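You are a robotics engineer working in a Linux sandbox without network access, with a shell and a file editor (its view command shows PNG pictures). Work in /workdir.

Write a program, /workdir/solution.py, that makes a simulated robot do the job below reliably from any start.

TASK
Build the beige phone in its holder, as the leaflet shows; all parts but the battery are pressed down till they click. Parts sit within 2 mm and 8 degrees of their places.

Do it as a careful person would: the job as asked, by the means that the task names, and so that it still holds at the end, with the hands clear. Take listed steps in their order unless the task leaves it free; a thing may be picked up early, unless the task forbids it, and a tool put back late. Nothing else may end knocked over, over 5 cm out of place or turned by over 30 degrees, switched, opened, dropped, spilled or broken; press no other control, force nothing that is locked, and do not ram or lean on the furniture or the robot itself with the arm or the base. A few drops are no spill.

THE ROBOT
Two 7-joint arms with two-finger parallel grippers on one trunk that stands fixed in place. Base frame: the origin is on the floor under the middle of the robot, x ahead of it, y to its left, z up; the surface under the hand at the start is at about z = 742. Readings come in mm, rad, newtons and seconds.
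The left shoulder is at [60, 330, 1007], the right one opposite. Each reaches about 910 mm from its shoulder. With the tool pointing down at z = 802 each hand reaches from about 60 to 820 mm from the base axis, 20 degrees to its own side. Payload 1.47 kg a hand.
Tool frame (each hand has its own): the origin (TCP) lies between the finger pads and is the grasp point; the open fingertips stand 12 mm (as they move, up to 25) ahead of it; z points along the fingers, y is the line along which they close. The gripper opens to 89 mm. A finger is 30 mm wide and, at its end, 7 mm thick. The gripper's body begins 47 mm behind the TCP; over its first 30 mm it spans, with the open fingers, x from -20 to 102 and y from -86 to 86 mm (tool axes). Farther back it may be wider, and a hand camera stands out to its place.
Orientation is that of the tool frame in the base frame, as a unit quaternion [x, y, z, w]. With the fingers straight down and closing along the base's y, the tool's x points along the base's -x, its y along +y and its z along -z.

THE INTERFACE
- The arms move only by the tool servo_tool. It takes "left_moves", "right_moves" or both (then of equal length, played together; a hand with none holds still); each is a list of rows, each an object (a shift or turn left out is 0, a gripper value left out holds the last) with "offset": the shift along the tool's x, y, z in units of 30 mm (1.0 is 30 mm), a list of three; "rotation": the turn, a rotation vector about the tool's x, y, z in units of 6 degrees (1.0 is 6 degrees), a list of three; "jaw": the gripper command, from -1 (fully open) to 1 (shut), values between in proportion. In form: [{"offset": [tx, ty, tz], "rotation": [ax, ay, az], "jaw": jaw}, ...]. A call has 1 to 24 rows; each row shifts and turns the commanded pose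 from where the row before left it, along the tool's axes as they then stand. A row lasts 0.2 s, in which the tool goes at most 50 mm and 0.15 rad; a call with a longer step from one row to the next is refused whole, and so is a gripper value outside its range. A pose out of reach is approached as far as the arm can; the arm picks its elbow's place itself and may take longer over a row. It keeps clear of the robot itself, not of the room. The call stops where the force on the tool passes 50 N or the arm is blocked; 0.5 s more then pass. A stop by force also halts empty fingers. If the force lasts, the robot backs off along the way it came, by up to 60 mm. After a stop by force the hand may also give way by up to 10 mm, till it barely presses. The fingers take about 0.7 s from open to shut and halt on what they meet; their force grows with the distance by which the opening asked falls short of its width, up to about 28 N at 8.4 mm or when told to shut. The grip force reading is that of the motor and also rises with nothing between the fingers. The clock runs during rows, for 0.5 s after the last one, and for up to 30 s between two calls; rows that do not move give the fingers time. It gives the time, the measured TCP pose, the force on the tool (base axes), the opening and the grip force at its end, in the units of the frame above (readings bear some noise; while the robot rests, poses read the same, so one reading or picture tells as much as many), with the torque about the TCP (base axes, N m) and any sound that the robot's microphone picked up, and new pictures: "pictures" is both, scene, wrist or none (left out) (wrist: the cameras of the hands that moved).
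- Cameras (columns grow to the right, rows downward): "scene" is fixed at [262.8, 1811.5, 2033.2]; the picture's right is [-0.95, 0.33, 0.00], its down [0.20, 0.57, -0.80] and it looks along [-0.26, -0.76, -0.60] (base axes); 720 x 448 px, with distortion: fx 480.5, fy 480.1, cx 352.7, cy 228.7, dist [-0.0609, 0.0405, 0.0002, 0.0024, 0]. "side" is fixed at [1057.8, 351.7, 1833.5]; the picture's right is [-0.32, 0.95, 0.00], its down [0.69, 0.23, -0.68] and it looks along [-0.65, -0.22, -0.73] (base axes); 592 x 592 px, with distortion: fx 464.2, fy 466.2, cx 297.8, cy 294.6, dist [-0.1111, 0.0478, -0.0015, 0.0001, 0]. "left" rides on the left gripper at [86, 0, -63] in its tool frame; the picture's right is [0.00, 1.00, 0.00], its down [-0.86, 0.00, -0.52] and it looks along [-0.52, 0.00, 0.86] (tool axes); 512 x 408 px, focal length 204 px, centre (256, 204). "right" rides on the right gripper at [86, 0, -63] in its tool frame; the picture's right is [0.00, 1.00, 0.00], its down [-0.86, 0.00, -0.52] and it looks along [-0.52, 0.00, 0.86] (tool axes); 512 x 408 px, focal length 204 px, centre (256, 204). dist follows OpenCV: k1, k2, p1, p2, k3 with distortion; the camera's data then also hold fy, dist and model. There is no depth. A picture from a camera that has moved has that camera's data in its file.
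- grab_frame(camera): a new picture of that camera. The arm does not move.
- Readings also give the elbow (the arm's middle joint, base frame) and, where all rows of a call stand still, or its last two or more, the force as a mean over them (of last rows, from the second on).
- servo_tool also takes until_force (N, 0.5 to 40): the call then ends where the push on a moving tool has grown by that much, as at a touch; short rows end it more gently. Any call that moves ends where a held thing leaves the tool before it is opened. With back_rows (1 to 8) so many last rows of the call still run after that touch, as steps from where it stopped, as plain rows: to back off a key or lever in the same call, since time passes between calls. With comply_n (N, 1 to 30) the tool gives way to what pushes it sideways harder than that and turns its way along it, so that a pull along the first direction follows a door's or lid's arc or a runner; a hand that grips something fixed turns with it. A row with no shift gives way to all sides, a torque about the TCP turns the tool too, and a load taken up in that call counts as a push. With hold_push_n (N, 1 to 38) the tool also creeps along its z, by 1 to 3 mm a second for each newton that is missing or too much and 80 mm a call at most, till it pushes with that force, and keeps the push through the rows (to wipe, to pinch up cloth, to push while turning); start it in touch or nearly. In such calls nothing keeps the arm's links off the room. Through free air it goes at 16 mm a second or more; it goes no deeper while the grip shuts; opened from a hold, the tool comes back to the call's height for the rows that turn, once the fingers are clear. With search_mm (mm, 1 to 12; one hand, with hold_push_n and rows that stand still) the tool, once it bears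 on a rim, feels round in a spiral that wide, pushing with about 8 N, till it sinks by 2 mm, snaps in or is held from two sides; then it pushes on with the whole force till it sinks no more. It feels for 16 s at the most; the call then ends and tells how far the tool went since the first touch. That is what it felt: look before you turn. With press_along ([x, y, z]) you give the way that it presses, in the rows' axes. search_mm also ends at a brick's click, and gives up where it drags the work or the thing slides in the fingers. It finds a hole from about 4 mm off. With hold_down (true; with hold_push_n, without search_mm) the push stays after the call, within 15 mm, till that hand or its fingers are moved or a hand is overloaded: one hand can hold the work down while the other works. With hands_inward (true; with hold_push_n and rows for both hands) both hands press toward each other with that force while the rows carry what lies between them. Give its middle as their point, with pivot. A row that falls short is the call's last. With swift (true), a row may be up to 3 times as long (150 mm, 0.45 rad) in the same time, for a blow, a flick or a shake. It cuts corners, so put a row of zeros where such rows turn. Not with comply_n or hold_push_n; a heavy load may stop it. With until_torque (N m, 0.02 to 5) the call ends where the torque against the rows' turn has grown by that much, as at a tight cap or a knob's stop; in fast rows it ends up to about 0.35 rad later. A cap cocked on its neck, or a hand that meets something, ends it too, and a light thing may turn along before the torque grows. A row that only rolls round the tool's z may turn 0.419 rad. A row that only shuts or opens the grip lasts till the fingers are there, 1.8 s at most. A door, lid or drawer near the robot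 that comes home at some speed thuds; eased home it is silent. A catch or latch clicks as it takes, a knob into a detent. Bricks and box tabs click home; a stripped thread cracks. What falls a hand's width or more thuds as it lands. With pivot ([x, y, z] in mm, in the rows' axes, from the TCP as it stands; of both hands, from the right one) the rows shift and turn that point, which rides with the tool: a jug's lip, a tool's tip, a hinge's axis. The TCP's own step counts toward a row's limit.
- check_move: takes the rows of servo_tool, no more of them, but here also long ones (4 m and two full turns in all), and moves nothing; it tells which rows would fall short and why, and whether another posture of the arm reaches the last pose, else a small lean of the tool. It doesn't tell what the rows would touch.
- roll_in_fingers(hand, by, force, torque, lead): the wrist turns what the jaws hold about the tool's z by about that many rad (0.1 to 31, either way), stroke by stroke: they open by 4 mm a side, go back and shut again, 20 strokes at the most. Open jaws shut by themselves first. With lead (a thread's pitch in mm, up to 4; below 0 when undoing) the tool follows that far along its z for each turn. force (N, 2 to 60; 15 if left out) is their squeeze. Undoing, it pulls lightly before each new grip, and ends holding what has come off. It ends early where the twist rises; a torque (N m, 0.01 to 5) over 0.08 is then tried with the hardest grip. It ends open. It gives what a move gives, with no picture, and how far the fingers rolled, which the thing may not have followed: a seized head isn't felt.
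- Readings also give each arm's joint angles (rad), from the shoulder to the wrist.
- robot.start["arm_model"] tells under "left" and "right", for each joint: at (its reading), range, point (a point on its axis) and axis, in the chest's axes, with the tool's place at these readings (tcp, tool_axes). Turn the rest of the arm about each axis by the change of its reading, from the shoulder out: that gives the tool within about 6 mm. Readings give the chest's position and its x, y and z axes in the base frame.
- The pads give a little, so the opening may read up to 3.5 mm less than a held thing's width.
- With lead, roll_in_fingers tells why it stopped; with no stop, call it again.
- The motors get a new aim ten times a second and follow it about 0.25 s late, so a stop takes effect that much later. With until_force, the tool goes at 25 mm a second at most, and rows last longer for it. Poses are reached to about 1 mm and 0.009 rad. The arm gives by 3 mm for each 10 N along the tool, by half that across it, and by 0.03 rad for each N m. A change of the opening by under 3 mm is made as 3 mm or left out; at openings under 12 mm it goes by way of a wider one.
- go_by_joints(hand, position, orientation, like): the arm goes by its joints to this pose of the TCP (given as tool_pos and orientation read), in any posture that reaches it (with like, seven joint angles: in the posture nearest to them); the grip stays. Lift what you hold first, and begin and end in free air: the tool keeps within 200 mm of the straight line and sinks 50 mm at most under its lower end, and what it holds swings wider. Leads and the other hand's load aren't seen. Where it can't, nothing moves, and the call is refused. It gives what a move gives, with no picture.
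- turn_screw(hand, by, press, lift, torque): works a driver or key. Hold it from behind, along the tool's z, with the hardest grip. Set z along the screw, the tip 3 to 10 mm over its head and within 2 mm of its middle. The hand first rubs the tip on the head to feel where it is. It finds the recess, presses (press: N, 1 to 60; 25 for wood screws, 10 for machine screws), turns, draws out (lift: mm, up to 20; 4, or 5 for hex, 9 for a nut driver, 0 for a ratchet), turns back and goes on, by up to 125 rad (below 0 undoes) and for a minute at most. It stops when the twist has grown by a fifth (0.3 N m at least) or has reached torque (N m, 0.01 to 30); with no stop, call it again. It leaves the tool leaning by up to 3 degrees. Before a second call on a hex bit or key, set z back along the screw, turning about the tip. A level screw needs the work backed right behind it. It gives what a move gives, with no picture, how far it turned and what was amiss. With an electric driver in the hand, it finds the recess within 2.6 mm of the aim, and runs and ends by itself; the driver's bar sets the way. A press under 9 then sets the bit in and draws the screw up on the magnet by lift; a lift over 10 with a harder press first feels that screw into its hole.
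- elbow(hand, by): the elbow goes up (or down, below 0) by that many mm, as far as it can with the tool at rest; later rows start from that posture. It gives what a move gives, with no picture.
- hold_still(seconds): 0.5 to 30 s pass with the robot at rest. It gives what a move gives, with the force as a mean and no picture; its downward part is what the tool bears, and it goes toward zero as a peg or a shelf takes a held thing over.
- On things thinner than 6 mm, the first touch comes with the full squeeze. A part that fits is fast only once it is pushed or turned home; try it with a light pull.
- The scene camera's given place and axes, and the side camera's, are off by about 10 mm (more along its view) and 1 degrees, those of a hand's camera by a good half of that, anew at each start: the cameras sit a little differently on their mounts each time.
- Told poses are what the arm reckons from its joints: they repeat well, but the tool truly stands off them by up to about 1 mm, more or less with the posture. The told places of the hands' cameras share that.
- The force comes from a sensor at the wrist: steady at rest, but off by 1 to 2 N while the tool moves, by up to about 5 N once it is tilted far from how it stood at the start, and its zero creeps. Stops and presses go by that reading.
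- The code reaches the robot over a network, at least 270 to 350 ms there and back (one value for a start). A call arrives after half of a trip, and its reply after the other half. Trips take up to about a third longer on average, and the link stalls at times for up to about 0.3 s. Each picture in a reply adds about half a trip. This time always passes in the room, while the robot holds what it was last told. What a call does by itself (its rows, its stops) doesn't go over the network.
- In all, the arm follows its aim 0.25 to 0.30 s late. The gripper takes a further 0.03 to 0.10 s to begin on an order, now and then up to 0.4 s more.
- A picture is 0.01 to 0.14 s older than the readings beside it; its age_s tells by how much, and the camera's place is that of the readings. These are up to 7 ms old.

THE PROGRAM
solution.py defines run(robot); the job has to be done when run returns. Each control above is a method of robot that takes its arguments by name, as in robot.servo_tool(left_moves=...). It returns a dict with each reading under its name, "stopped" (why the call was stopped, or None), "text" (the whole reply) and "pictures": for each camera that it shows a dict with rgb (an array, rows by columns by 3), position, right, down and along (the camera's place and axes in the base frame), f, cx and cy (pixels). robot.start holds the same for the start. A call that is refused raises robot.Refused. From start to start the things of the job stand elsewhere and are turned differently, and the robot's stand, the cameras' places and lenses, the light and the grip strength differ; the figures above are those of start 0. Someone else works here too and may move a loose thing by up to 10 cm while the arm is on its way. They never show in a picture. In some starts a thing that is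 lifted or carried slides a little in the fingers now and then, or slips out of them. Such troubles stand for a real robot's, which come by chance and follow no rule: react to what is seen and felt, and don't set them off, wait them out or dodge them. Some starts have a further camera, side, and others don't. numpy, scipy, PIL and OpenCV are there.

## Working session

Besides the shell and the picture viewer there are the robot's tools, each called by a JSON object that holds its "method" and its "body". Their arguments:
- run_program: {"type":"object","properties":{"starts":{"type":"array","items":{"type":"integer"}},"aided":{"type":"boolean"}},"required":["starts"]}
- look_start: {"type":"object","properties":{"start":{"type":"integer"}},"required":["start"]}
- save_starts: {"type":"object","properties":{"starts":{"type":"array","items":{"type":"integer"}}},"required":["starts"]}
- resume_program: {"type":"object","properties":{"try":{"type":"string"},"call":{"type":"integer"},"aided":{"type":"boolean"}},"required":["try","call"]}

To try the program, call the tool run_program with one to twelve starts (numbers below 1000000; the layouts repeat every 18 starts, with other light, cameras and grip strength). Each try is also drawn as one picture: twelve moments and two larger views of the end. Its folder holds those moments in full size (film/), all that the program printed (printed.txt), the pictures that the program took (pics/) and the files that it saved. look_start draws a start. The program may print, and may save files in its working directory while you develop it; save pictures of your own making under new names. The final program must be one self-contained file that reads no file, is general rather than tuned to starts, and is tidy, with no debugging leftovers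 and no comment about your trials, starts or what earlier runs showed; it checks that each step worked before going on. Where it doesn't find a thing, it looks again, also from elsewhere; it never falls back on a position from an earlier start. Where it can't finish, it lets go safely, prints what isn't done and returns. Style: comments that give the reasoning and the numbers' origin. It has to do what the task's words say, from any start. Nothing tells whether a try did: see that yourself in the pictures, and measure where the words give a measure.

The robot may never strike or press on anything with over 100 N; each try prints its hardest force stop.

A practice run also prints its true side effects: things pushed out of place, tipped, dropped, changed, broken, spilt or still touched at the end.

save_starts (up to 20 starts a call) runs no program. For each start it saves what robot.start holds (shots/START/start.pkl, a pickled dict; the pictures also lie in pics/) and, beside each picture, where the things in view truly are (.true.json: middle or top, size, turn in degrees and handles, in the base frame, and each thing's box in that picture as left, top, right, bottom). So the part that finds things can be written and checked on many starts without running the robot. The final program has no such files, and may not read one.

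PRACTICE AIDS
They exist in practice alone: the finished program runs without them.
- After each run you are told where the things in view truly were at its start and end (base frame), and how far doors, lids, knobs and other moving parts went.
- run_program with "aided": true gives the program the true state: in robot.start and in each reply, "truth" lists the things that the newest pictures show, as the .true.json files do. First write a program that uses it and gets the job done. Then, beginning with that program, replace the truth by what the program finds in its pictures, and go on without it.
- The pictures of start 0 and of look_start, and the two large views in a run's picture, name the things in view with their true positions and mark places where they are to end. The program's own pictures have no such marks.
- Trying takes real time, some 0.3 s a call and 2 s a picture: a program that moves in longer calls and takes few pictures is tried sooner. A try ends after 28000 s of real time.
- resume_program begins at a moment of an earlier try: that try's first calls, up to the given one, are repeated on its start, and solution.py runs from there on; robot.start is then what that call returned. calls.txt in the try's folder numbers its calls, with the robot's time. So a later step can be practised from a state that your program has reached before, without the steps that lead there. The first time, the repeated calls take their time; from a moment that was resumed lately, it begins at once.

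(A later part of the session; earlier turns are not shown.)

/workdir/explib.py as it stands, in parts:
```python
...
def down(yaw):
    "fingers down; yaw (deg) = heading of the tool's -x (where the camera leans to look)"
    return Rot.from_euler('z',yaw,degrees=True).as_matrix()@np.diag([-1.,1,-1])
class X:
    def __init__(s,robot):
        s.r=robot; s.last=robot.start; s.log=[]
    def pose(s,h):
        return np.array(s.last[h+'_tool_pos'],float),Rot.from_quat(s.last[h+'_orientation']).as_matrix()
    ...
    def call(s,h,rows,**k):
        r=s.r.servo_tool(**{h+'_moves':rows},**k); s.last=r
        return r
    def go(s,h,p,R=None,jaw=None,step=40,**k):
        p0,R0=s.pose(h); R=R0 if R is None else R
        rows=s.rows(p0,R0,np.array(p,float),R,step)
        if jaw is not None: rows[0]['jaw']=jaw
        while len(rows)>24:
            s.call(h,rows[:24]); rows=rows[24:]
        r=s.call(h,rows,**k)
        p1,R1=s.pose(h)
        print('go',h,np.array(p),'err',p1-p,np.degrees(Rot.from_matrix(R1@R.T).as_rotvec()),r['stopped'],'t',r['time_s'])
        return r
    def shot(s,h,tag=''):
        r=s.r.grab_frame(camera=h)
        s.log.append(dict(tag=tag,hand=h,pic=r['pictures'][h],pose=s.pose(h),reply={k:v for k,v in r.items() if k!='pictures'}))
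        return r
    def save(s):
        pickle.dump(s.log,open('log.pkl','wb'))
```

View /workdir/v/a.png

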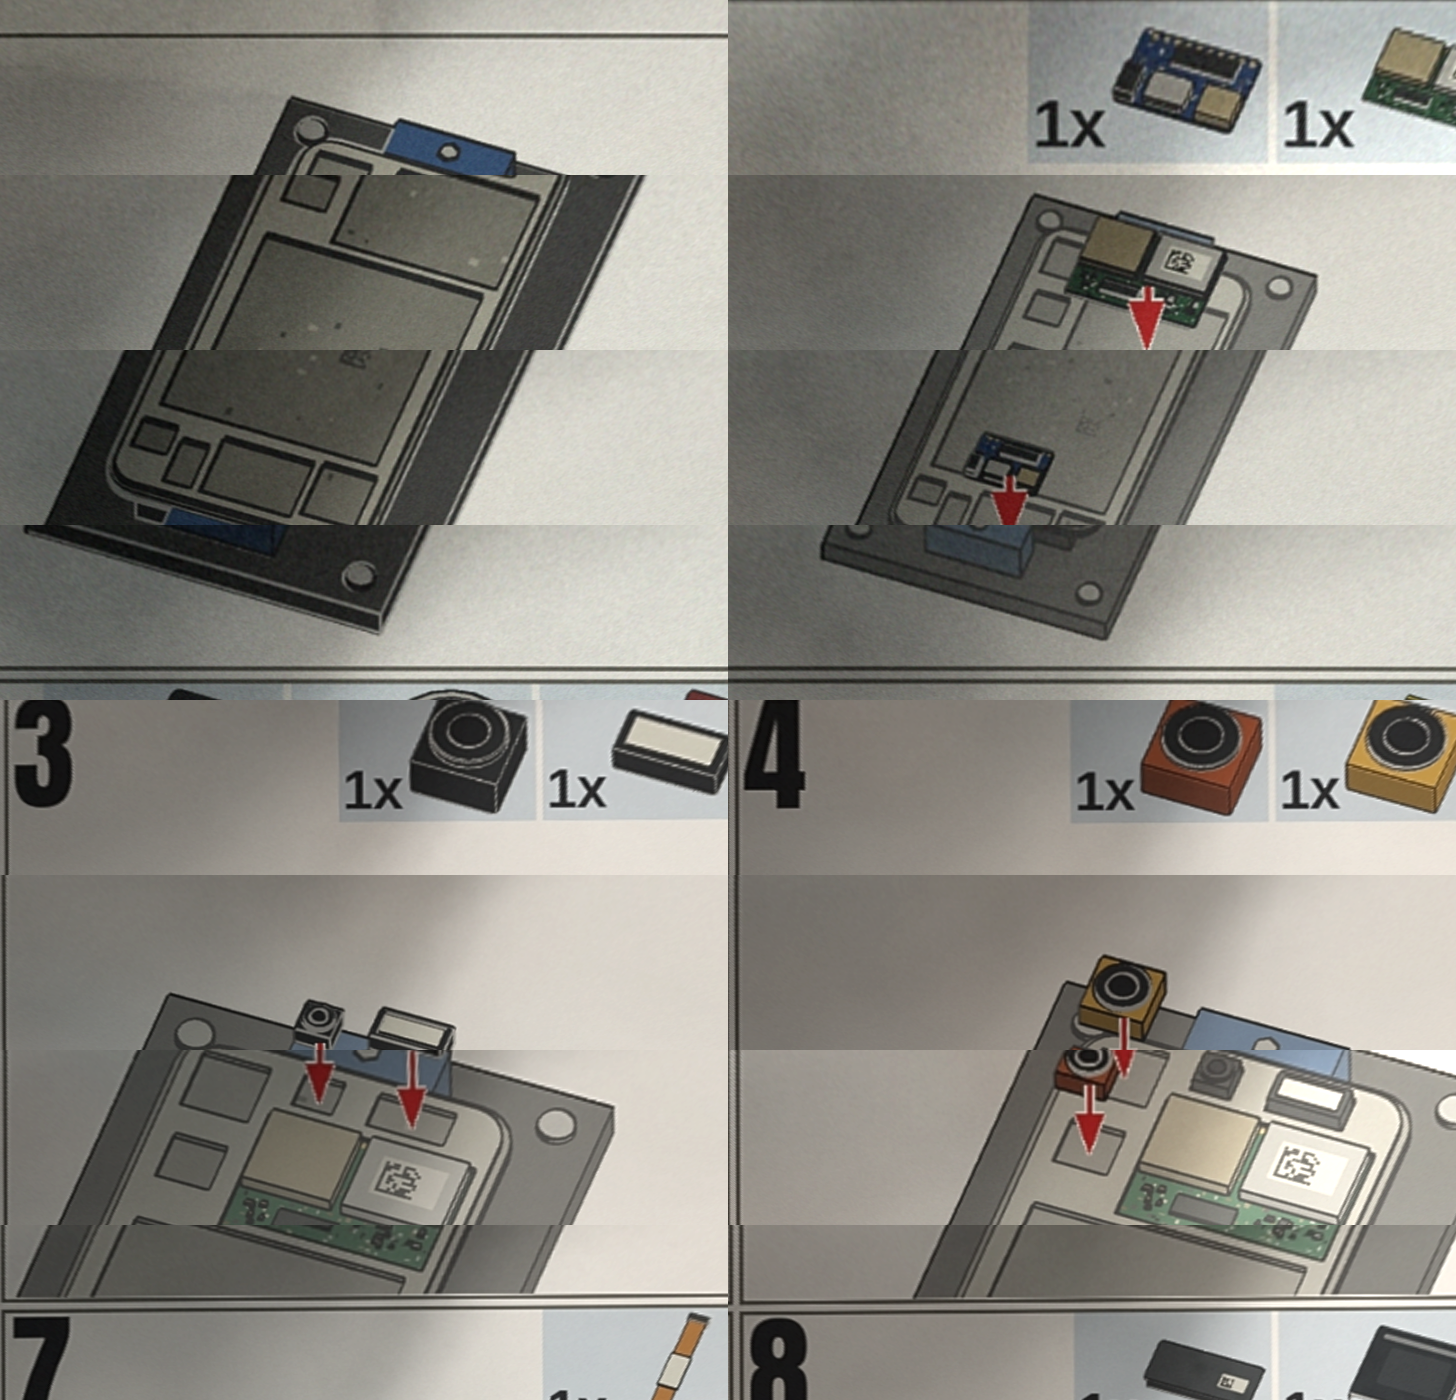

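View /workdir/v/b.png

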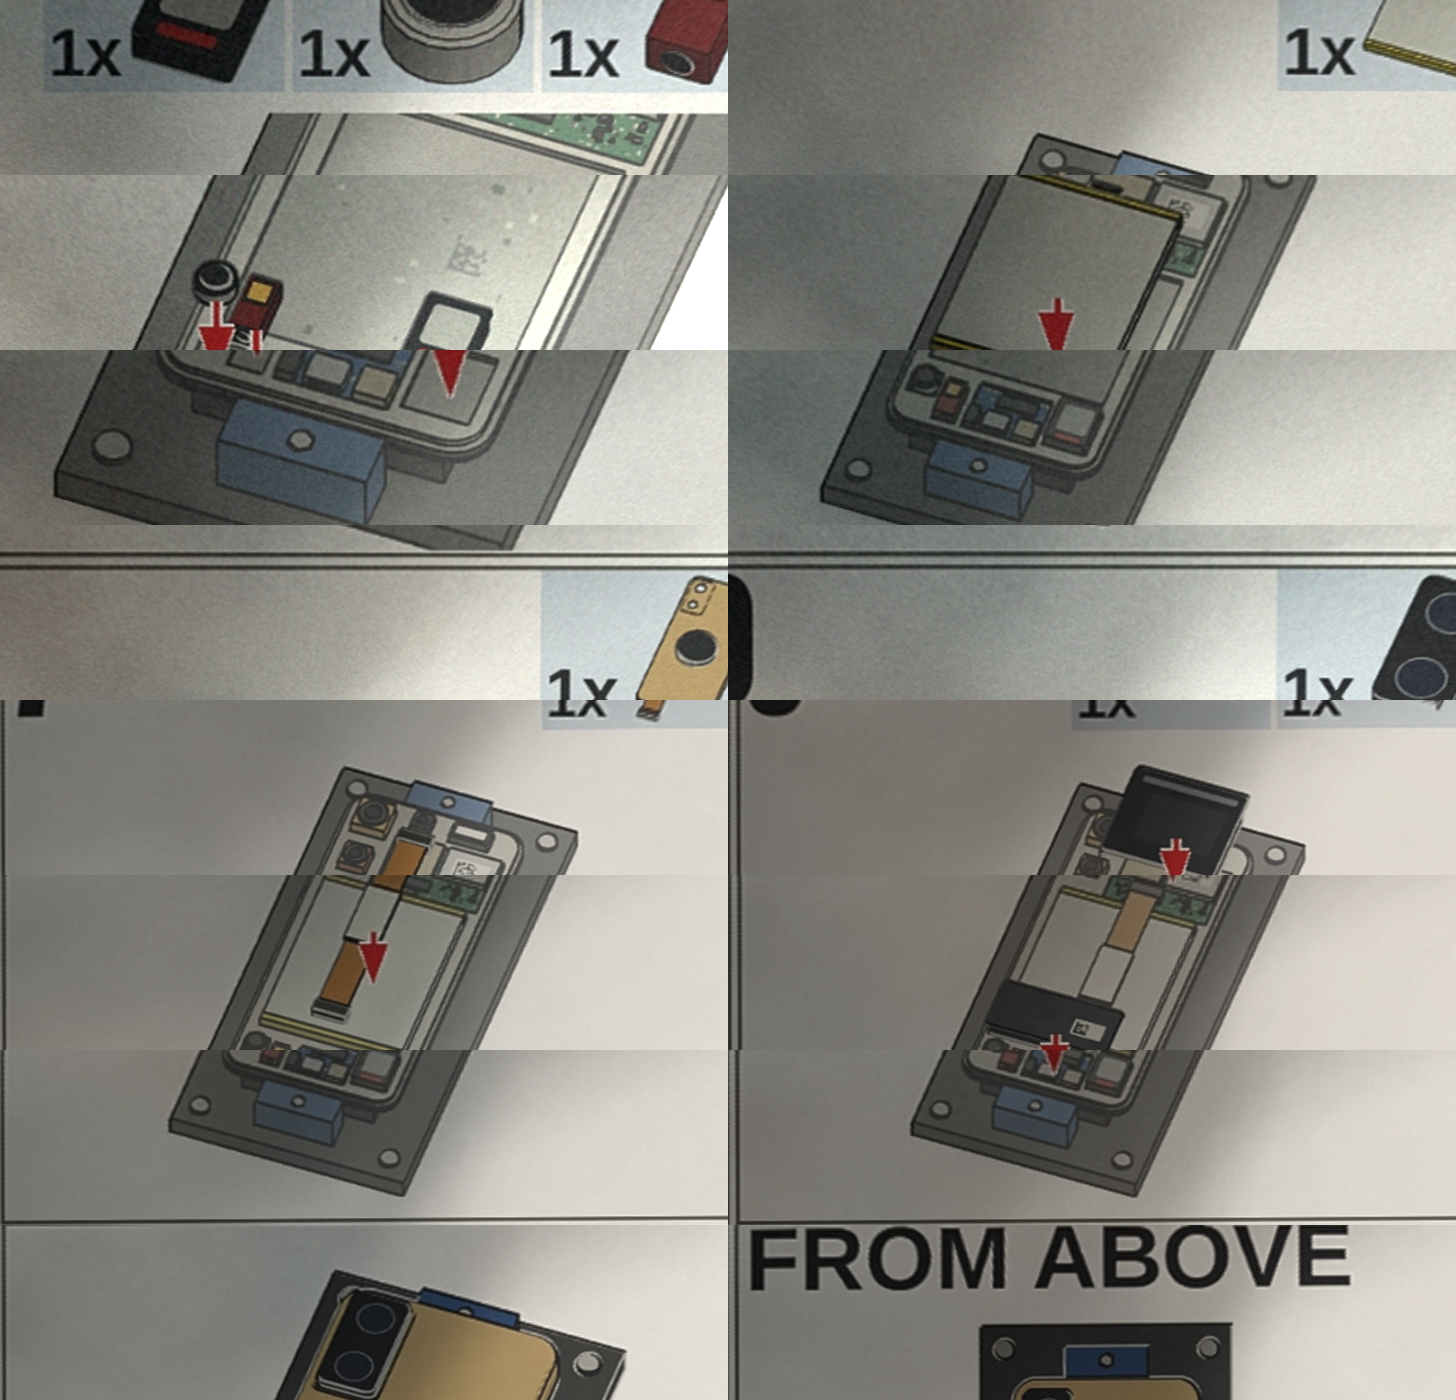

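```bash
cd /workdir; sed -i "s/^        print('go'/        if s.verbose: print('go'/; s/s.log=\[\]/s.log=[]; s.verbose=False/" explib.py; cat explib.py > solution.py; cat >> solution.py <<'E'
def run(robot):
    x=X(robot); h='right'
    x.go('left',[350,450,1020])
    # frame views
    for yaw,tilt,z,dx,dy in [(0,0,800,30,0),(0,0,790,-10,0),(0,0,790,70,0),(-45,0,800,30,0),(-90,0,800,40,0),(-90,0,790,40,45),(-90,0,790,40,-45),(-135,0,800,30,0),(-180,0,800,30,0),(-180,0,790,70,0),(-225,0,800,30,0),(-270,0,800,40,0),(-270,0,790,40,45),(-270,0,790,40,-45),(-180,25,800,70,0),(-90,25,800,70,0),(0,25,800,70,0),(0,-20,830,0,0)]:
        R=down(yaw)@Rot.from_euler('y',tilt,degrees=True).as_matrix()
        d=Rot.from_euler('z',yaw,degrees=True).as_matrix()
        r=x.go(h,np.array([585,0,z])+d@[dx,dy,0],R); 
        p,Rm=x.pose(h)
        r2=x.shot(h,'frame'); pic=r2['pictures'][h]
        print(yaw,tilt,np.round(r['right_joint angles'],2),Rm.T@(pic['position']-p),np.round(1000*Rm.T@pic['along']))
    x.go(h,[520,-180,800],down(0))
    # small moves
    for d in [(0.3,0,0),(0.3,0,0),(0.3,0,0),(0,0,0),(0,0,0),(-0.5,0,0),(0,0.5,0),(0,0.5,0),(0,0,-.5),(0,0,-.5),(0,0,-.5),(0,0,2),(0,0,0),(10,0,0),(0,0,0),(0,0,0)]:
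        p0,R0=x.pose(h)
        r=x.call(h,[{'offset':(R0.T@np.array(d)/30).tolist()}])
        print('small',d,x.pose(h)[0]-p0,r['time_s'])
    for jaw in (-1,-.5,0,.25,.5,.75,1):
        x.go(h,[520,-180,775],down(0),jaw=jaw); x.call(h,[{}]*3); x.shot(h,f'jaw {jaw}')
        r=x.call(h,[{'offset':[0,0,2/30]}]*14,until_force=3)
        r2=robot.hold_still(seconds=0.5); x.last=r2
        print('jaw',jaw,r['right_gripper_width'],r['right_finger_force'],r['right_tool_pos'],r['right_force'],r['stopped'],r2['right_tool_pos'],r2['right_force'],r2['time_s'])
        x.shot(h,f'touch {jaw}')
    print(r['text'])
    x.go(h,[520,-180,800],down(0))
    x.save()
E
```

```text
(no output)
```

{"method": "run_program", "body": {"starts": [12]}}

```text
start 12: the program ran to its end; ended at 119 s after 97 calls; force stops 0; side effects: none; picture: runs/006_start12/film.png
truly, at the start (base frame, mm): new battery middle [666.0, 119.0, 752.0], turned -96.0 degrees; new main board middle [599.0, -204.0, 749.0], turned -97.0 degrees; port board middle [636.0, -70.0, 744.0], turned -80.0 degrees; earpiece middle [586.0, -135.0, 745.0], turned -83.0 degrees; front camera middle [454.0, 42.0, 745.0], turned -90.0 degrees; main camera middle [417.0, 107.0, 749.0], turned 75.0 degrees; wide camera middle [489.0, -71.0, 745.0], turned -68.0 degrees; headphone socket middle [460.0, -105.0, 752.0], turned -90.0 degrees; vibration motor middle [393.0, -76.0, 744.0], turned -155.0 degrees; speaker box middle [418.0, -3.0, 745.0], turned -102.0 degrees; flex cable middle [522.0, 119.0, 747.0], turned -118.0 degrees; upper cover middle [401.0, 269.0, 745.0], turned -121.0 degrees; lower cover middle [419.0, 140.0, 747.0], turned -68.0 degrees; back shell middle [601.0,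 215.0, 751.0], turned -90.0 degrees; camera window middle [429.0, 41.0, 751.0], turned -102.0 degrees; charger board middle [465.0, 360.0, 757.0], turned -90.0 degrees
truly, at the end (base frame, mm): new battery middle [666.0, 119.0, 752.0], turned -96.0 degrees; new main board middle [599.0, -204.0, 749.0], turned -97.0 degrees; port board middle [636.0, -70.0, 744.0], turned -80.0 degrees; earpiece middle [586.0, -135.0, 745.0], turned -83.0 degrees; main camera middle [417.0, 107.0, 749.0], turned 75.0 degrees; wide camera middle [489.0, -71.0, 745.0], turned -68.0 degrees; headphone socket middle [460.0, -105.0, 752.0], turned -90.0 degrees; vibration motor middle [393.0, -76.0, 744.0], turned -155.0 degrees; speaker box middle [418.0, -3.0, 745.0], turned -102.0 degrees; flex cable middle [522.0, 119.0, 747.0], turned -118.0 degrees; upper cover middle [401.0, 269.0, 745.0], turned -121.0 degrees; lower cover middle [419.0, 140.0, 747.0], turned -68.0 degrees; back shell middle [601.0, 215.0, 751.0], turned -90.0 degrees; camera window middle [429.0, 41.0, 751.0], turned -102.0 degrees; dust stopper middle [460.0, 460.0, 750.0], turned -90.0 degrees; dust stopper middle [460.0, 520.0, 750.0], turned -90.0 degrees
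519.6, -180.8, 761.6] [0.1, -0.1, 0.7] stopped in row 8 (right hand): the force on the tool changed by as much as was asked; the commanded pose now lies on the row's line, as far along as the tool got [519.6, -180.8, 761.7] [0.1, -0.1, 0.5] 84.1
jaw 0 44.8 0.0 [520.1, -179.3, 765.5] [0.3, 0.0, 0.3] stopped in row 7 (right hand): the force on the tool changed by as much as was asked; the commanded pose now lies on the row's line, as far along as the tool got [520.1, -179.2, 765.5] [0.2, 0.0, 0.0] 91.3
jaw 0.25 32.8 0.1 [520.1, -180.0, 766.6] [0.0, -0.2, 0.4] stopped in row 6 (right hand): the force on the tool changed by as much as was asked; the commanded pose now lies on the row's line, as far along as the tool got [520.1, -180.0, 766.6] [0.1, -0.3, 0.3] 98.4
jaw 0.5 22.0 0.0 [520.2, -180.2, 774.1] [-0.1, 0.1, 0.6] stopped in row 2 (right hand): the force on the tool changed by as much as was asked; the commanded pose now lies on the row's line, as far along as the tool got [520.2, -180.3, 774.1] [0.1, 0.3, 0.1] 104.7
jaw 0.75 10.8 0.1 [520.2, -180.0, 774.2] [0.2, -0.2, 0.6] stopped in row 3 (right hand): the force on the tool changed by as much as was asked; the commanded pose now lies on the row's line, as far along as the tool got [520.2, -180.0, 774.2] [0.2, -0.2, 0.1] 111.1
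jaw 1 0.0 22.7 [520.0, -179.4, 772.5] [-0.2, 0.1, 0.6] stopped in row 4 (right hand): the force on the tool changed by as much as was asked; the commanded pose now lies on the row's line, as far along as the tool got [520.1, -179.7, 772.7] [-0.1, 1.8, 0.6] 117.6
time_s: 116.3
left_tool_pos: [349.3, 449.3, 1019.7]
left_orientation: [0.0, 1.0, 0.0, 0.0]
left_force: [-0.1, -0.2, -0.6]
left_torque: [0.04, -0.01, -0.01]
left_gripper_width: 88.8
left_finger_force: 0.0
left_joint angles: [0.639, -0.85, -0.737, 2.372, -0.531, 1.484, -2.991]
left_elbow: [-75.1, 474.0, 1230.0]
right_tool_pos: [520.0, -179.4, 772.5]
right_orientation: [0.0, 1.0, 0.0, 0.0]
right_force: [-0.2, 0.1, 0.6]
right_torque: [0.03, 0.0, 0.0]
right_gripper_width: 0.0
right_finger_force: 22.7
right_joint angles: [0.607, 0.384, -0.29, 2.185, 0.192, 0.597, -2.962]
right_elbow: [197.0, -252.9, 1260.1]
right joints allow a turn about the tool's z of: [6.283, -0.873]
chest position: [-0.0, 0.0, 1007.0]
chest axes: [[1.0, 0.0, 0.0], [0.0, 1.0, 0.0], [0.0, 0.0, 1.0]]
stopped in row 4 (right hand): the force on the tool changed by as much as was asked; the commanded pose now lies on the row's line, as far along as the tool got
```

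```bash
cd /workdir; head -c 3000 runs/006_start12/printed.txt
```

```text
0 0 [ 1.01  0.92 -0.7   1.36  0.62  1.08 -2.93] [ 85.5   0.3 -62.8] [-517.   -0.  856.]
0 0 [ 1.13  0.84 -0.73  1.57  0.63  0.99 -2.94] [ 85.2   0.2 -63.3] [-517.    2.  856.]
0 0 [ 0.87  1.05 -0.65  1.12  0.61  1.16 -2.9 ] [ 85.    0.  -62.6] [-517.   -0.  856.]
-45 0 [ 1.11  0.92 -0.84  1.47  0.74  1.08 -2.24] [ 85.66   0.73 -62.65] [-517.   -1.  856.]
-90 0 [ 1.23  0.91 -0.96  1.61  0.83  1.09 -1.55] [ 86.27   1.33 -63.06] [-516.   -1.  857.]
-90 0 [ 1.08  1.03 -0.93  1.38  0.86  1.15 -1.53] [ 86.32   1.06 -63.44] [-513.   -0.  858.]
-90 0 [ 1.39  0.85 -1.02  1.8   0.87  1.   -1.56] [ 85.99   1.52 -62.67] [-516.   -3.  856.]
-135 0 [ 1.36  0.98 -1.09  1.64  0.94  1.14 -0.77] [ 87.09   0.53 -62.53] [-517.   -1.  856.]
-180 0 [ 1.42  1.05 -1.17  1.61  1.03  1.2   0.02] [ 87.37   0.2  -62.97] [-516.   -2.  856.]
-180 0 [ 1.56  1.03 -1.2   1.78  1.07  1.15  0.  ] [ 87.5   -0.03 -62.5 ] [-518.   -1.  855.]
-225 0 [ 1.4   1.15 -1.22  1.5   1.1   1.29  0.84] [ 86.93  -1.08 -62.57] [-518.   -0.  856.]
-270 0 [ 1.34  1.25 -1.27  1.34  1.18  1.37  1.66] [ 85.9   -0.52 -61.9 ] [-518.   -1.  855.]
-270 0 [ 1.5   1.2  -1.28  1.55  1.18  1.3   1.63] [ 85.9   -1.02 -62.7 ] [-518.   -1.  855.]
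-270 0 [ 1.13  1.31 -1.22  1.07  1.17  1.4   1.72] [ 85.98  -0.6  -62.66] [-521.   -1.  854.]
-180 25 [ 1.89  1.1  -1.26  2.08  1.3   0.65 -0.06] [ 87.1   -0.57 -62.36] [-519.   -2.  855.]
-90 25 [ 1.17  0.86 -1.03  1.81  1.35  1.16 -2.03] [ 85.04   1.2  -63.26] [-516.   -1.  856.]
0 25 [ 0.48  1.4  -0.73  0.34  1.01  1.82 -2.41] [ 84.89   0.55 -62.98] [-516.   -1.  857.]
0 -20 [ 1.47  0.81 -0.98  1.84  0.76  0.62 -2.99] [ 85.63   0.6  -62.31] [-517.    1.  856.]
small (0.3, 0, 0) [0.4 0.4 0.1] 53.5
small (0.3, 0, 0) [0.6 0.2 0.1] 54.6
small (0.3, 0, 0) [0.  0.  0.1] 55.6
small (0, 0, 0) [0. 0. 0.] 56.6
small (0, 0, 0) [0. 0. 0.] 57.6
small (-0.5, 0, 0) [0. 0. 0.] 58.6
small (0, 0.5, 0) [0. 0. 0.] 59.6
small (0, 0.5, 0) [ 0.3  1.1 -0.1] 60.7
small (0, 0, -0.5) [ 0.  -0.1  0. ] 61.7
small (0, 0, -0.5) [ 0.  -0.1 -1.3] 62.7
small (0, 0, -0.5) [0.  0.  0.1] 63.9
small (0, 0, 2) [-0.1  0.2  1.5] 64.9
small (0, 0, 0) [ 0.  -0.1 -0.1] 65.9
small (10, 0, 0) [ 9.2  0.6 -0.2] 67.0
small (0, 0, 0) [ 0.2 -0.3  0.3] 68.0
small (0, 0, 0) [0. 0. 0.] 69.0
jaw -1 88.8 0.1 [520.8, -179.8, 754.3] [-0.3, -0.3, 0.9] stopped in row 13 (right hand): the force on the tool changed by as much as was asked; the commanded pose now lies on the row's line, as far along as the tool got [520.8, -179.7, 754.4] [0.1, -0.1, 0.4] 76.5
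jaw -0.5 66.8 0.2 [519.6, -180.8, 761.6] [0.1, -0.1, 0.7] stopped in row 8 (right hand): the force on the tool changed by as much as was asked; the commanded pose now lies on the row's line, as far along as the tool got [519.6, -180.8, 761.7] [0.1, -0.1, 0.5] 84.1
jaw 0 44.8 0.0 [520.1, -179.3, 765.5] [0.3, 0.0, 0.3] stopped in row 7 (right hand): the force on the tool changed by as much as was asked; the commanded pose now lies on the row's line, as far along as the tool g
```

```bash
cd /workdir; python3 -c "
import cv2,numpy as np,pickle
L=pickle.load(open('runs/006_start12/log.pkl','rb'))
ims=[L[i]['pic']['rgb'][:,:,::-1] for i in (1,4,5,6,9,14,20,26,30)]
cv2.imwrite('v/a.png',np.vstack([np.hstack(ims[i*3:i*3+3]) for i in range(3)]))
"; ls runs/006_start12/film
```

```text
00_0s.png
01_11s.png
02_23s.png
03_30s.png
04_44s.png
05_56s.png
06_66s.png
07_76s.png
08_90s.png
09_97s.png
10_110s.png
11_119s.png
```

View /workdir/v/a.png

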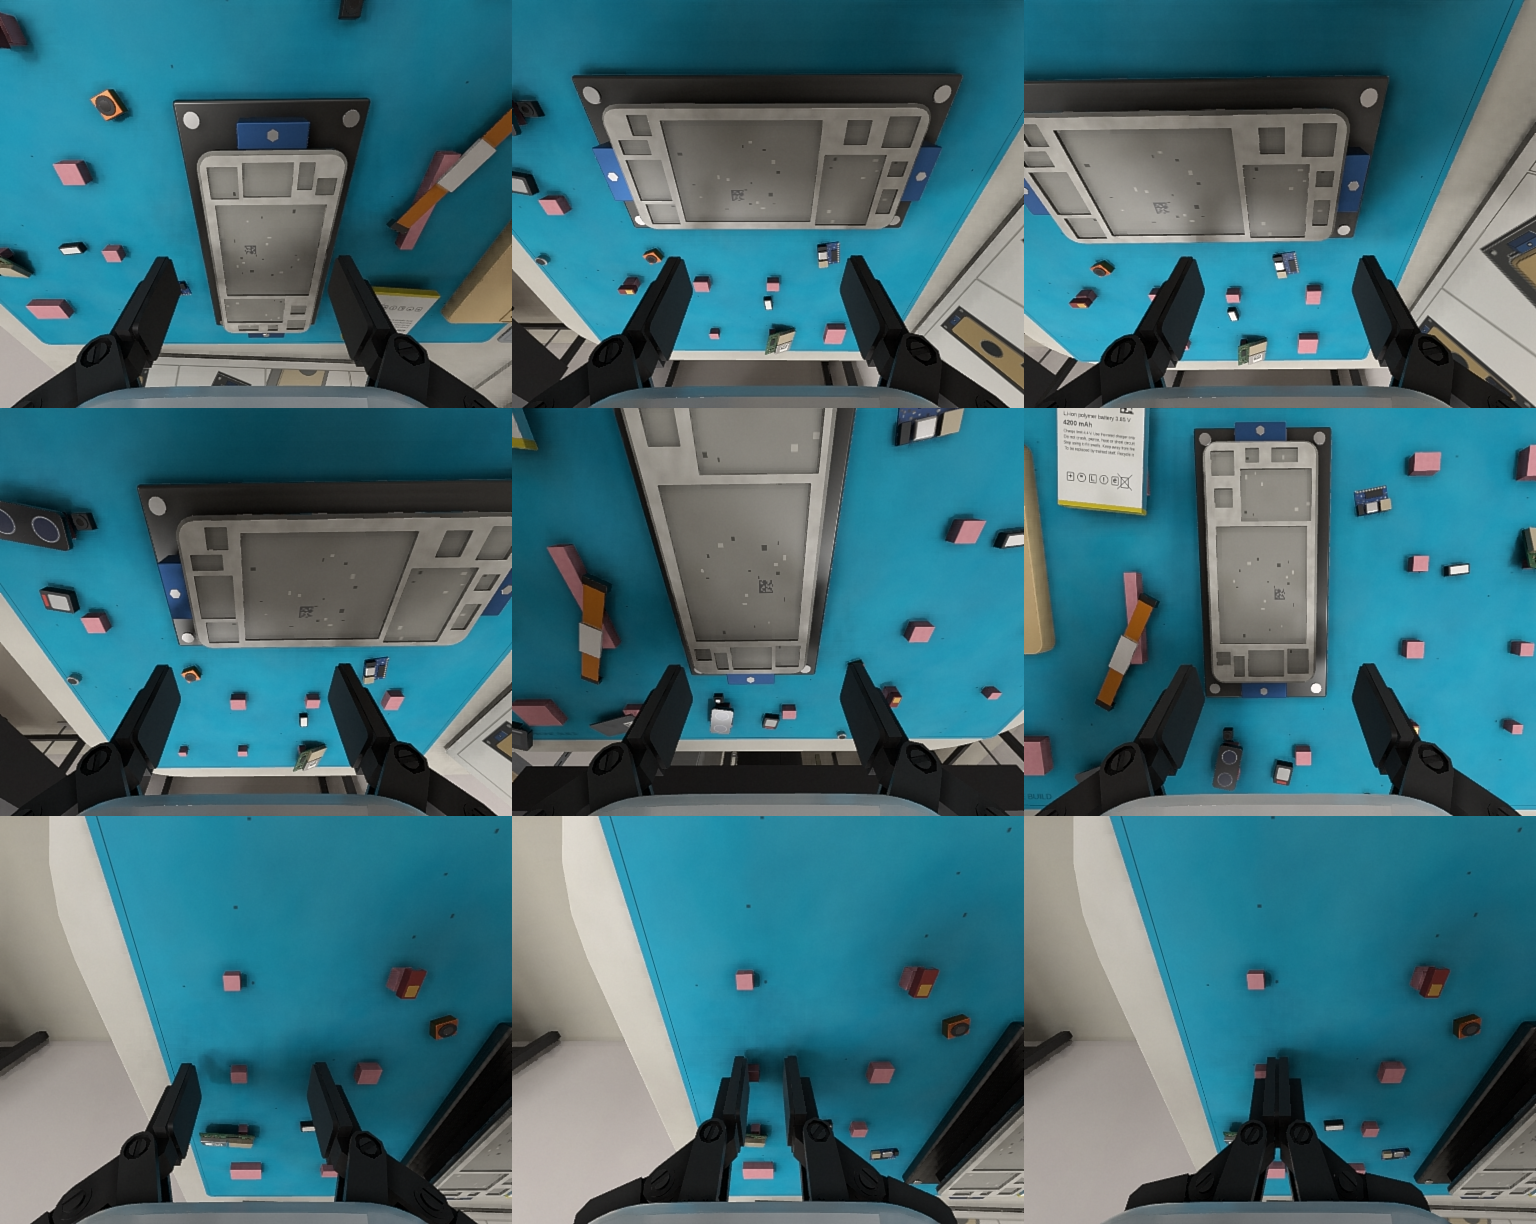

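View /workdir/runs/006_start12/film.png

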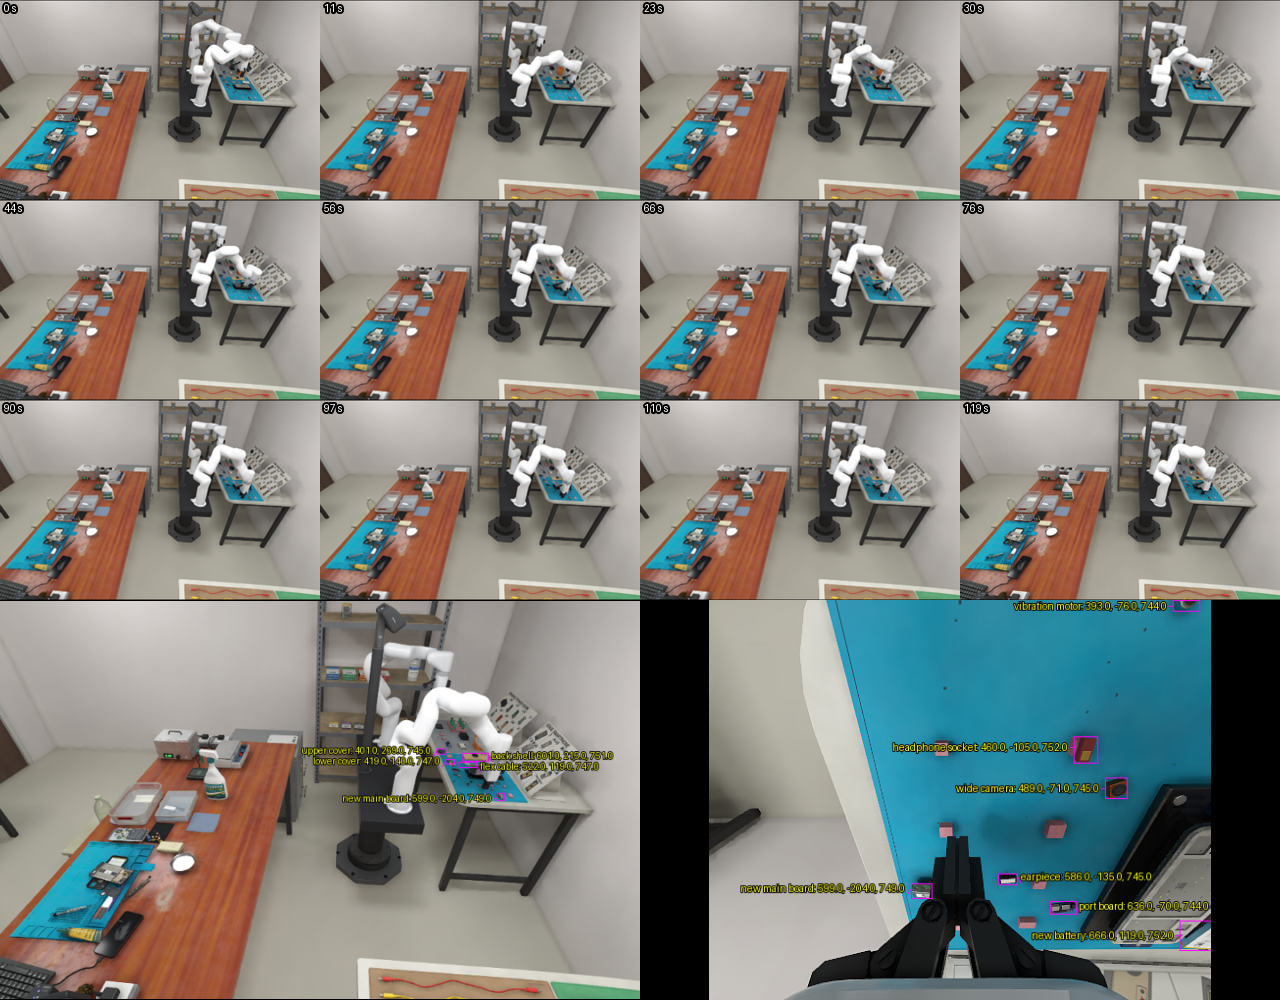

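```bash
cd /workdir; cat > t1.py <<'E'
import cv2,numpy as np,pickle
from scipy.spatial.transform import Rotation as Rot
from scipy.optimize import least_squares
np.set_printoptions(precision=2,suppress=True,linewidth=150)
L=[l for l in pickle.load(open('runs/006_start12/log.pkl','rb')) if l['tag']=='frame']
Rc=np.array([[0,1,0],[-.8558,0,-.5173],[-.5173,0,.8558]]).T
def cam(l,d,mode):
    p=l['pic'];R=np.array([p['right'],p['down'],p['along']]).T
    Rt=R@Rc.T
    o=p['position'] if mode==0 else l['pose'][0]+Rt@[86.1,0.1,-62.8]
    return o+Rt@d[:3],R@Rot.from_rotvec(d[3:6]/100).as_matrix(),p['f']+d[6]
def ortho(l,d,mode,z,k=4,x0=490,x1=690,y0=-60,y1=60):
    o,R,f=cam(l,d,mode)
    Y,X=np.meshgrid(np.arange(y1,y0,-1/k),np.arange(x1,x0,-1/k))
    P=(np.stack([X,Y,np.full_like(X,z)],-1)-o)@R
    return cv2.remap(l['pic']['rgb'],(256+f*P[...,0]/P[...,2]).astype('f4'),(204+f*P[...,1]/P[...,2]).astype('f4'),cv2.INTER_CUBIC),P
s=cv2.SIFT_create(contrastThreshold=0.015)
F=[]
for l in L:
    im,P=ortho(l,np.zeros(7),0,760,3,400,740,-170,170)
    k,de=s.detectAndCompute(im,None)
    pts=np.array([q.pt for q in k]); 
    uv=np.stack([cv2.remap((c+204.5*P[...,i]/P[...,2]).astype('f4'),pts[None,:,0].astype('f4'),pts[None,:,1].astype('f4'),cv2.INTER_LINEAR)[0] for i,c in ((0,256),(1,204))],1)
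    ok=(uv[:,0]>5)&(uv[:,0]<507)&(uv[:,1]>5)&(uv[:,1]<250)
    F.append((uv[ok],de[ok],pts[ok]))
M=[]
for i in range(len(L)):
  for j in range(i):
    for a,b in cv2.BFMatcher().knnMatch(F[i][1],F[j][1],k=2):
        if a.distance<0.6*b.distance and np.linalg.norm(F[i][2][a.queryIdx]-F[j][2][a.trainIdx])<60: M.append((i,j,*F[i][0][a.queryIdx],*F[j][0][a.trainIdx]))
M=np.array(M);I=M[:,0].astype(int);J=M[:,1].astype(int);print(len(M))
def rays(d,mode):
    C=[cam(l,d,mode) for l in L];O=np.array([c[0] for c in C]);R=np.array([c[1] for c in C]);f=C[0][2]
    out=[]
    for K,uv in ((I,M[:,2:4]),(J,M[:,4:6])):
        v=np.einsum('nij,nj->ni',R[K],np.c_[(uv-[255.5,203.5])/f,np.ones(len(uv))]);out+=[O[K],v/np.linalg.norm(v,axis=1)[:,None]]
    return out
def res(d,mode):
    o1,v1,o2,v2=rays(d,mode);n=np.cross(v1,v2);n/=np.linalg.norm(n,axis=1)[:,None]
    return np.r_[((o2-o1)*n).sum(1),d[6]*3]
for mode in (0,1):
    r=least_squares(res,np.zeros(7),args=(mode,),loss='cauchy',f_scale=0.5)
    print(mode,r.x,np.median(abs(r.fun)),r.cost)
    o1,v1,o2,v2=rays(r.x,mode);n=np.cross(v1,v2);t=(np.cross(o2-o1,v2)*n).sum(1)/(n*n).sum(1);P=o1+v1*t[:,None]
    g=(abs(r.fun[:-1])<.5)&(np.linalg.norm(n,axis=1)>.3)
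    print(np.histogram(P[g,2],np.arange(738,772,1))[0])
    if mode==0: d0=r.x
cv2.imwrite('v/a.png',np.hstack([ortho(L[i],d0-[0,0,0,0,0,0,0],0,765)[0][:,:,::-1] for i in (14,4,11)]))
E
python3 t1.py
```

```text
3526
0 [ 9.57  2.09 -5.85  0.   -0.41  0.76  0.1 ] 0.13783992505147058 198.64373537352253
[   0    0    1   10   65   10   10   26    8    7   24   12   14    1    3   18  326   40    1    0    0    0    1    2    3    6  464 1183  196
   81    7    1    0]
1 [ 9.12  2.27 -7.8   0.45 -0.67  0.78 -1.04] 0.2886504027796612 316.84672761154195
[  0   0   0   0   4  17  24  19  19   9   4   5  11  10   9   0   5  26 247  40   1   1   1   0   1   1   2  73 569 662 150  70  14]
```

View /workdir/v/a.png

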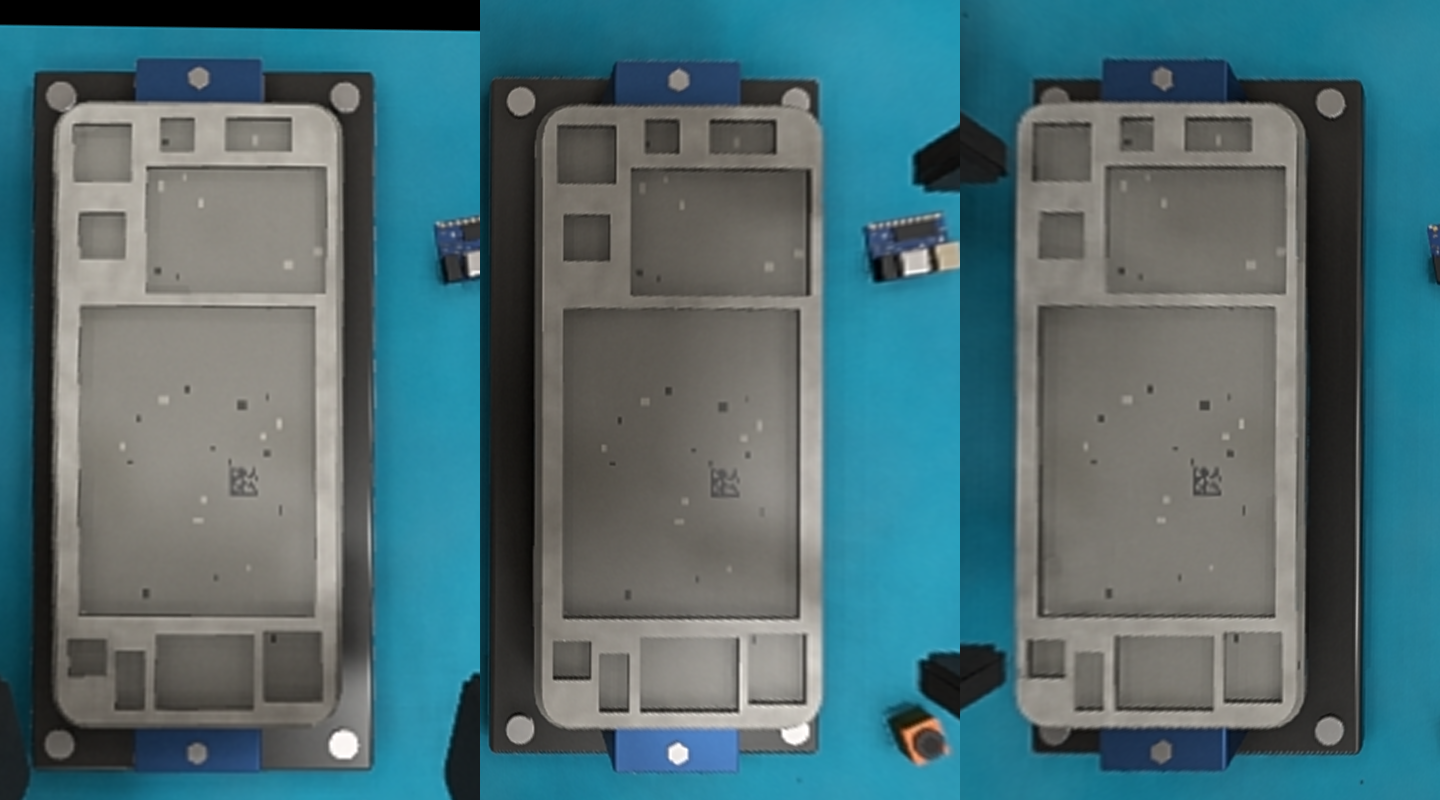

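```bash
cd /workdir; cat explib.py > solution.py; cat >> solution.py <<'E'
def run(robot):
    x=X(robot); h='right'; out={}
    x.go('left',[350,450,1020])
    x.go(h,[430,-150,800],down(-60),jaw=0.6)
    x.call(h,[{}]*3)
    def seq(name,ds,n=1):
        p0,R0=x.pose(h); c=np.zeros(3); T=[]
        for d in ds:
            c=c+d
            r=x.call(h,[{'offset':(R0.T@np.array(d)/30/n).tolist()}]*n)
            T.append(np.r_[c,x.pose(h)[0]-p0,r['right_joint angles'],r['right_orientation']])
        out[name]=np.array(T)
    for i,n in enumerate('xyz'):
        e=np.eye(3)[i]*0.2
        seq(n,[e]*12+[-e]*12)
    seq('updown',[np.array([0,0,5.]),np.array([0,0,-5.])]*5)
    seq('slow',[np.array([0,0,5.]),np.array([0,0,-5.])]*4,8)
    seq('side',[np.array([3,0,0.]),np.array([-3,0,0.]),np.array([0,3,0.]),np.array([0,-3,0.])]*3)
    pickle.dump(out,open('dead.pkl','wb'))
    for tilt in (0,5,10,20,-5,-10,-20,-40):
        R=down(-60)@Rot.from_euler('y',-tilt,degrees=True).as_matrix()
        tip=np.array([415,-150,757.])
        x.go(h,tip-R@[0,0,25],R)
        p,Rm=x.pose(h)
        r=x.call(h,[{'offset':(Rm.T@[0,0,-1/30]).tolist()}]*24,until_force=2)
        p,Rm=x.pose(h)
        print('tilt',tilt,'camz',(Rm@[86,0,-63])[2].round(1),'tip',p+Rm@[0,0,25],Rm[2],r['right_force'],r['right_gripper_width'],r['stopped'] is not None)
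        x.go(h,tip+[0,0,5]-R@[0,0,25],R)
    # the other hand looks at these fingers from the side
    x.go(h,[450,-20,900],down(0))
    Rl=down(-90)@Rot.from_euler('y',50,degrees=True).as_matrix()
    Rl=Rot.from_euler('z',-90,degrees=True).as_matrix()@Rot.from_euler('y',-50,degrees=True).as_matrix()@down(0)
    x.go('left',[450,200,950],Rl); x.go('left',[450,90,885],Rl); x.shot('left')
    x.save()
E
```

```text
(no output)
```

{"method": "run_program", "body": {"starts": [12]}}

```text
start 12: the program ran to its end; ended at 176 s after 133 calls; force stops 0; side effects: none; picture: runs/007_start12/film.png
truly, at the start (base frame, mm): new battery middle [666.0, 119.0, 752.0], turned -96.0 degrees; new main board middle [599.0, -204.0, 749.0], turned -97.0 degrees; port board middle [636.0, -70.0, 744.0], turned -80.0 degrees; earpiece middle [586.0, -135.0, 745.0], turned -83.0 degrees; front camera middle [454.0, 42.0, 745.0], turned -90.0 degrees; main camera middle [417.0, 107.0, 749.0], turned 75.0 degrees; wide camera middle [489.0, -71.0, 745.0], turned -68.0 degrees; headphone socket middle [460.0, -105.0, 752.0], turned -90.0 degrees; vibration motor middle [393.0, -76.0, 744.0], turned -155.0 degrees; speaker box middle [418.0, -3.0, 745.0], turned -102.0 degrees; flex cable middle [522.0, 119.0, 747.0], turned -118.0 degrees; upper cover middle [401.0, 269.0, 745.0], turned -121.0 degrees; lower cover middle [419.0, 140.0, 747.0], turned -68.0 degrees; back shell middle [601.0, 215.0, 751.0], turned -90.0 degrees; camera window middle [429.0, 41.0, 751.0], turned -102.0 degrees; charger board middle [465.0, 360.0, 757.0], turned -90.0 degrees
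truly, at the end (base frame, mm): new battery middle [666.0, 119.0, 752.0], turned -96.0 degrees; new main board middle [599.0, -204.0, 749.0], turned -97.0 degrees; port board middle [636.0, -70.0, 744.0], turned -80.0 degrees; earpiece middle [586.0, -135.0, 745.0], turned -83.0 degrees; front camera middle [454.0, 42.0, 745.0], turned -90.0 degrees; main camera middle [417.0, 107.0, 749.0], turned 75.0 degrees; wide camera middle [489.0, -71.0, 745.0], turned -68.0 degrees; headphone socket middle [460.0, -105.0, 752.0], turned -90.0 degrees; vibration motor middle [393.0, -76.0, 744.0], turned -155.0 degrees; speaker box middle [418.0, -3.0, 745.0], turned -102.0 degrees; flex cable middle [522.0, 119.0, 747.0], turned -118.0 degrees; upper cover middle [401.0, 269.0, 745.0], turned -121.0 degrees; lower cover middle [419.0, 140.0, 747.0], turned -68.0 degrees; back shell middle [601.0, 215.0, 751.0], turned -90.0 degrees; camera window middle [429.0, 41.0, 751.0], turned -102.0 degrees; charger board middle [465.0, 360.0, 757.0], turned -90.0 degrees
tilt 0 camz 63.0 tip [ 415.2 -149.8  742.3] [ 0.  0. -1.] [0.2, -0.1, 0.4] 17.6 True
tilt 5 camz 55.7 tip [ 415.26 -150.27  743.68] [-0.08  0.   -1.  ] [0.0, 0.1, 0.0] 17.6 True
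tilt 10 camz 47.4 tip [ 415.53 -148.8   744.97] [-0.17 -0.   -0.99] [0.1, 0.1, 0.2] 17.6 True
tilt 20 camz 30.2 tip [ 414.86 -150.3   747.37] [-0.34  0.   -0.94] [0.3, 0.1, 0.1] 17.6 True
tilt -5 camz 69.7 tip [ 415.19 -149.86  743.38] [ 0.08 -0.   -1.  ] [0.2, 0.2, 0.1] 17.6 True
tilt -10 camz 76.8 tip [ 415.37 -150.14  744.77] [ 0.17  0.   -0.99] [0.4, 0.2, 0.1] 17.6 True
tilt -20 camz 88.7 tip [ 415.19 -149.21  747.52] [ 0.34  0.   -0.94] [-0.1, 0.2, 0.4] 17.6 True
tilt -40 camz 103.4 tip [ 414.86 -149.92  751.98] [ 0.64  0.   -0.77] [0.0, 0.0, 0.5] 17.6 True
```

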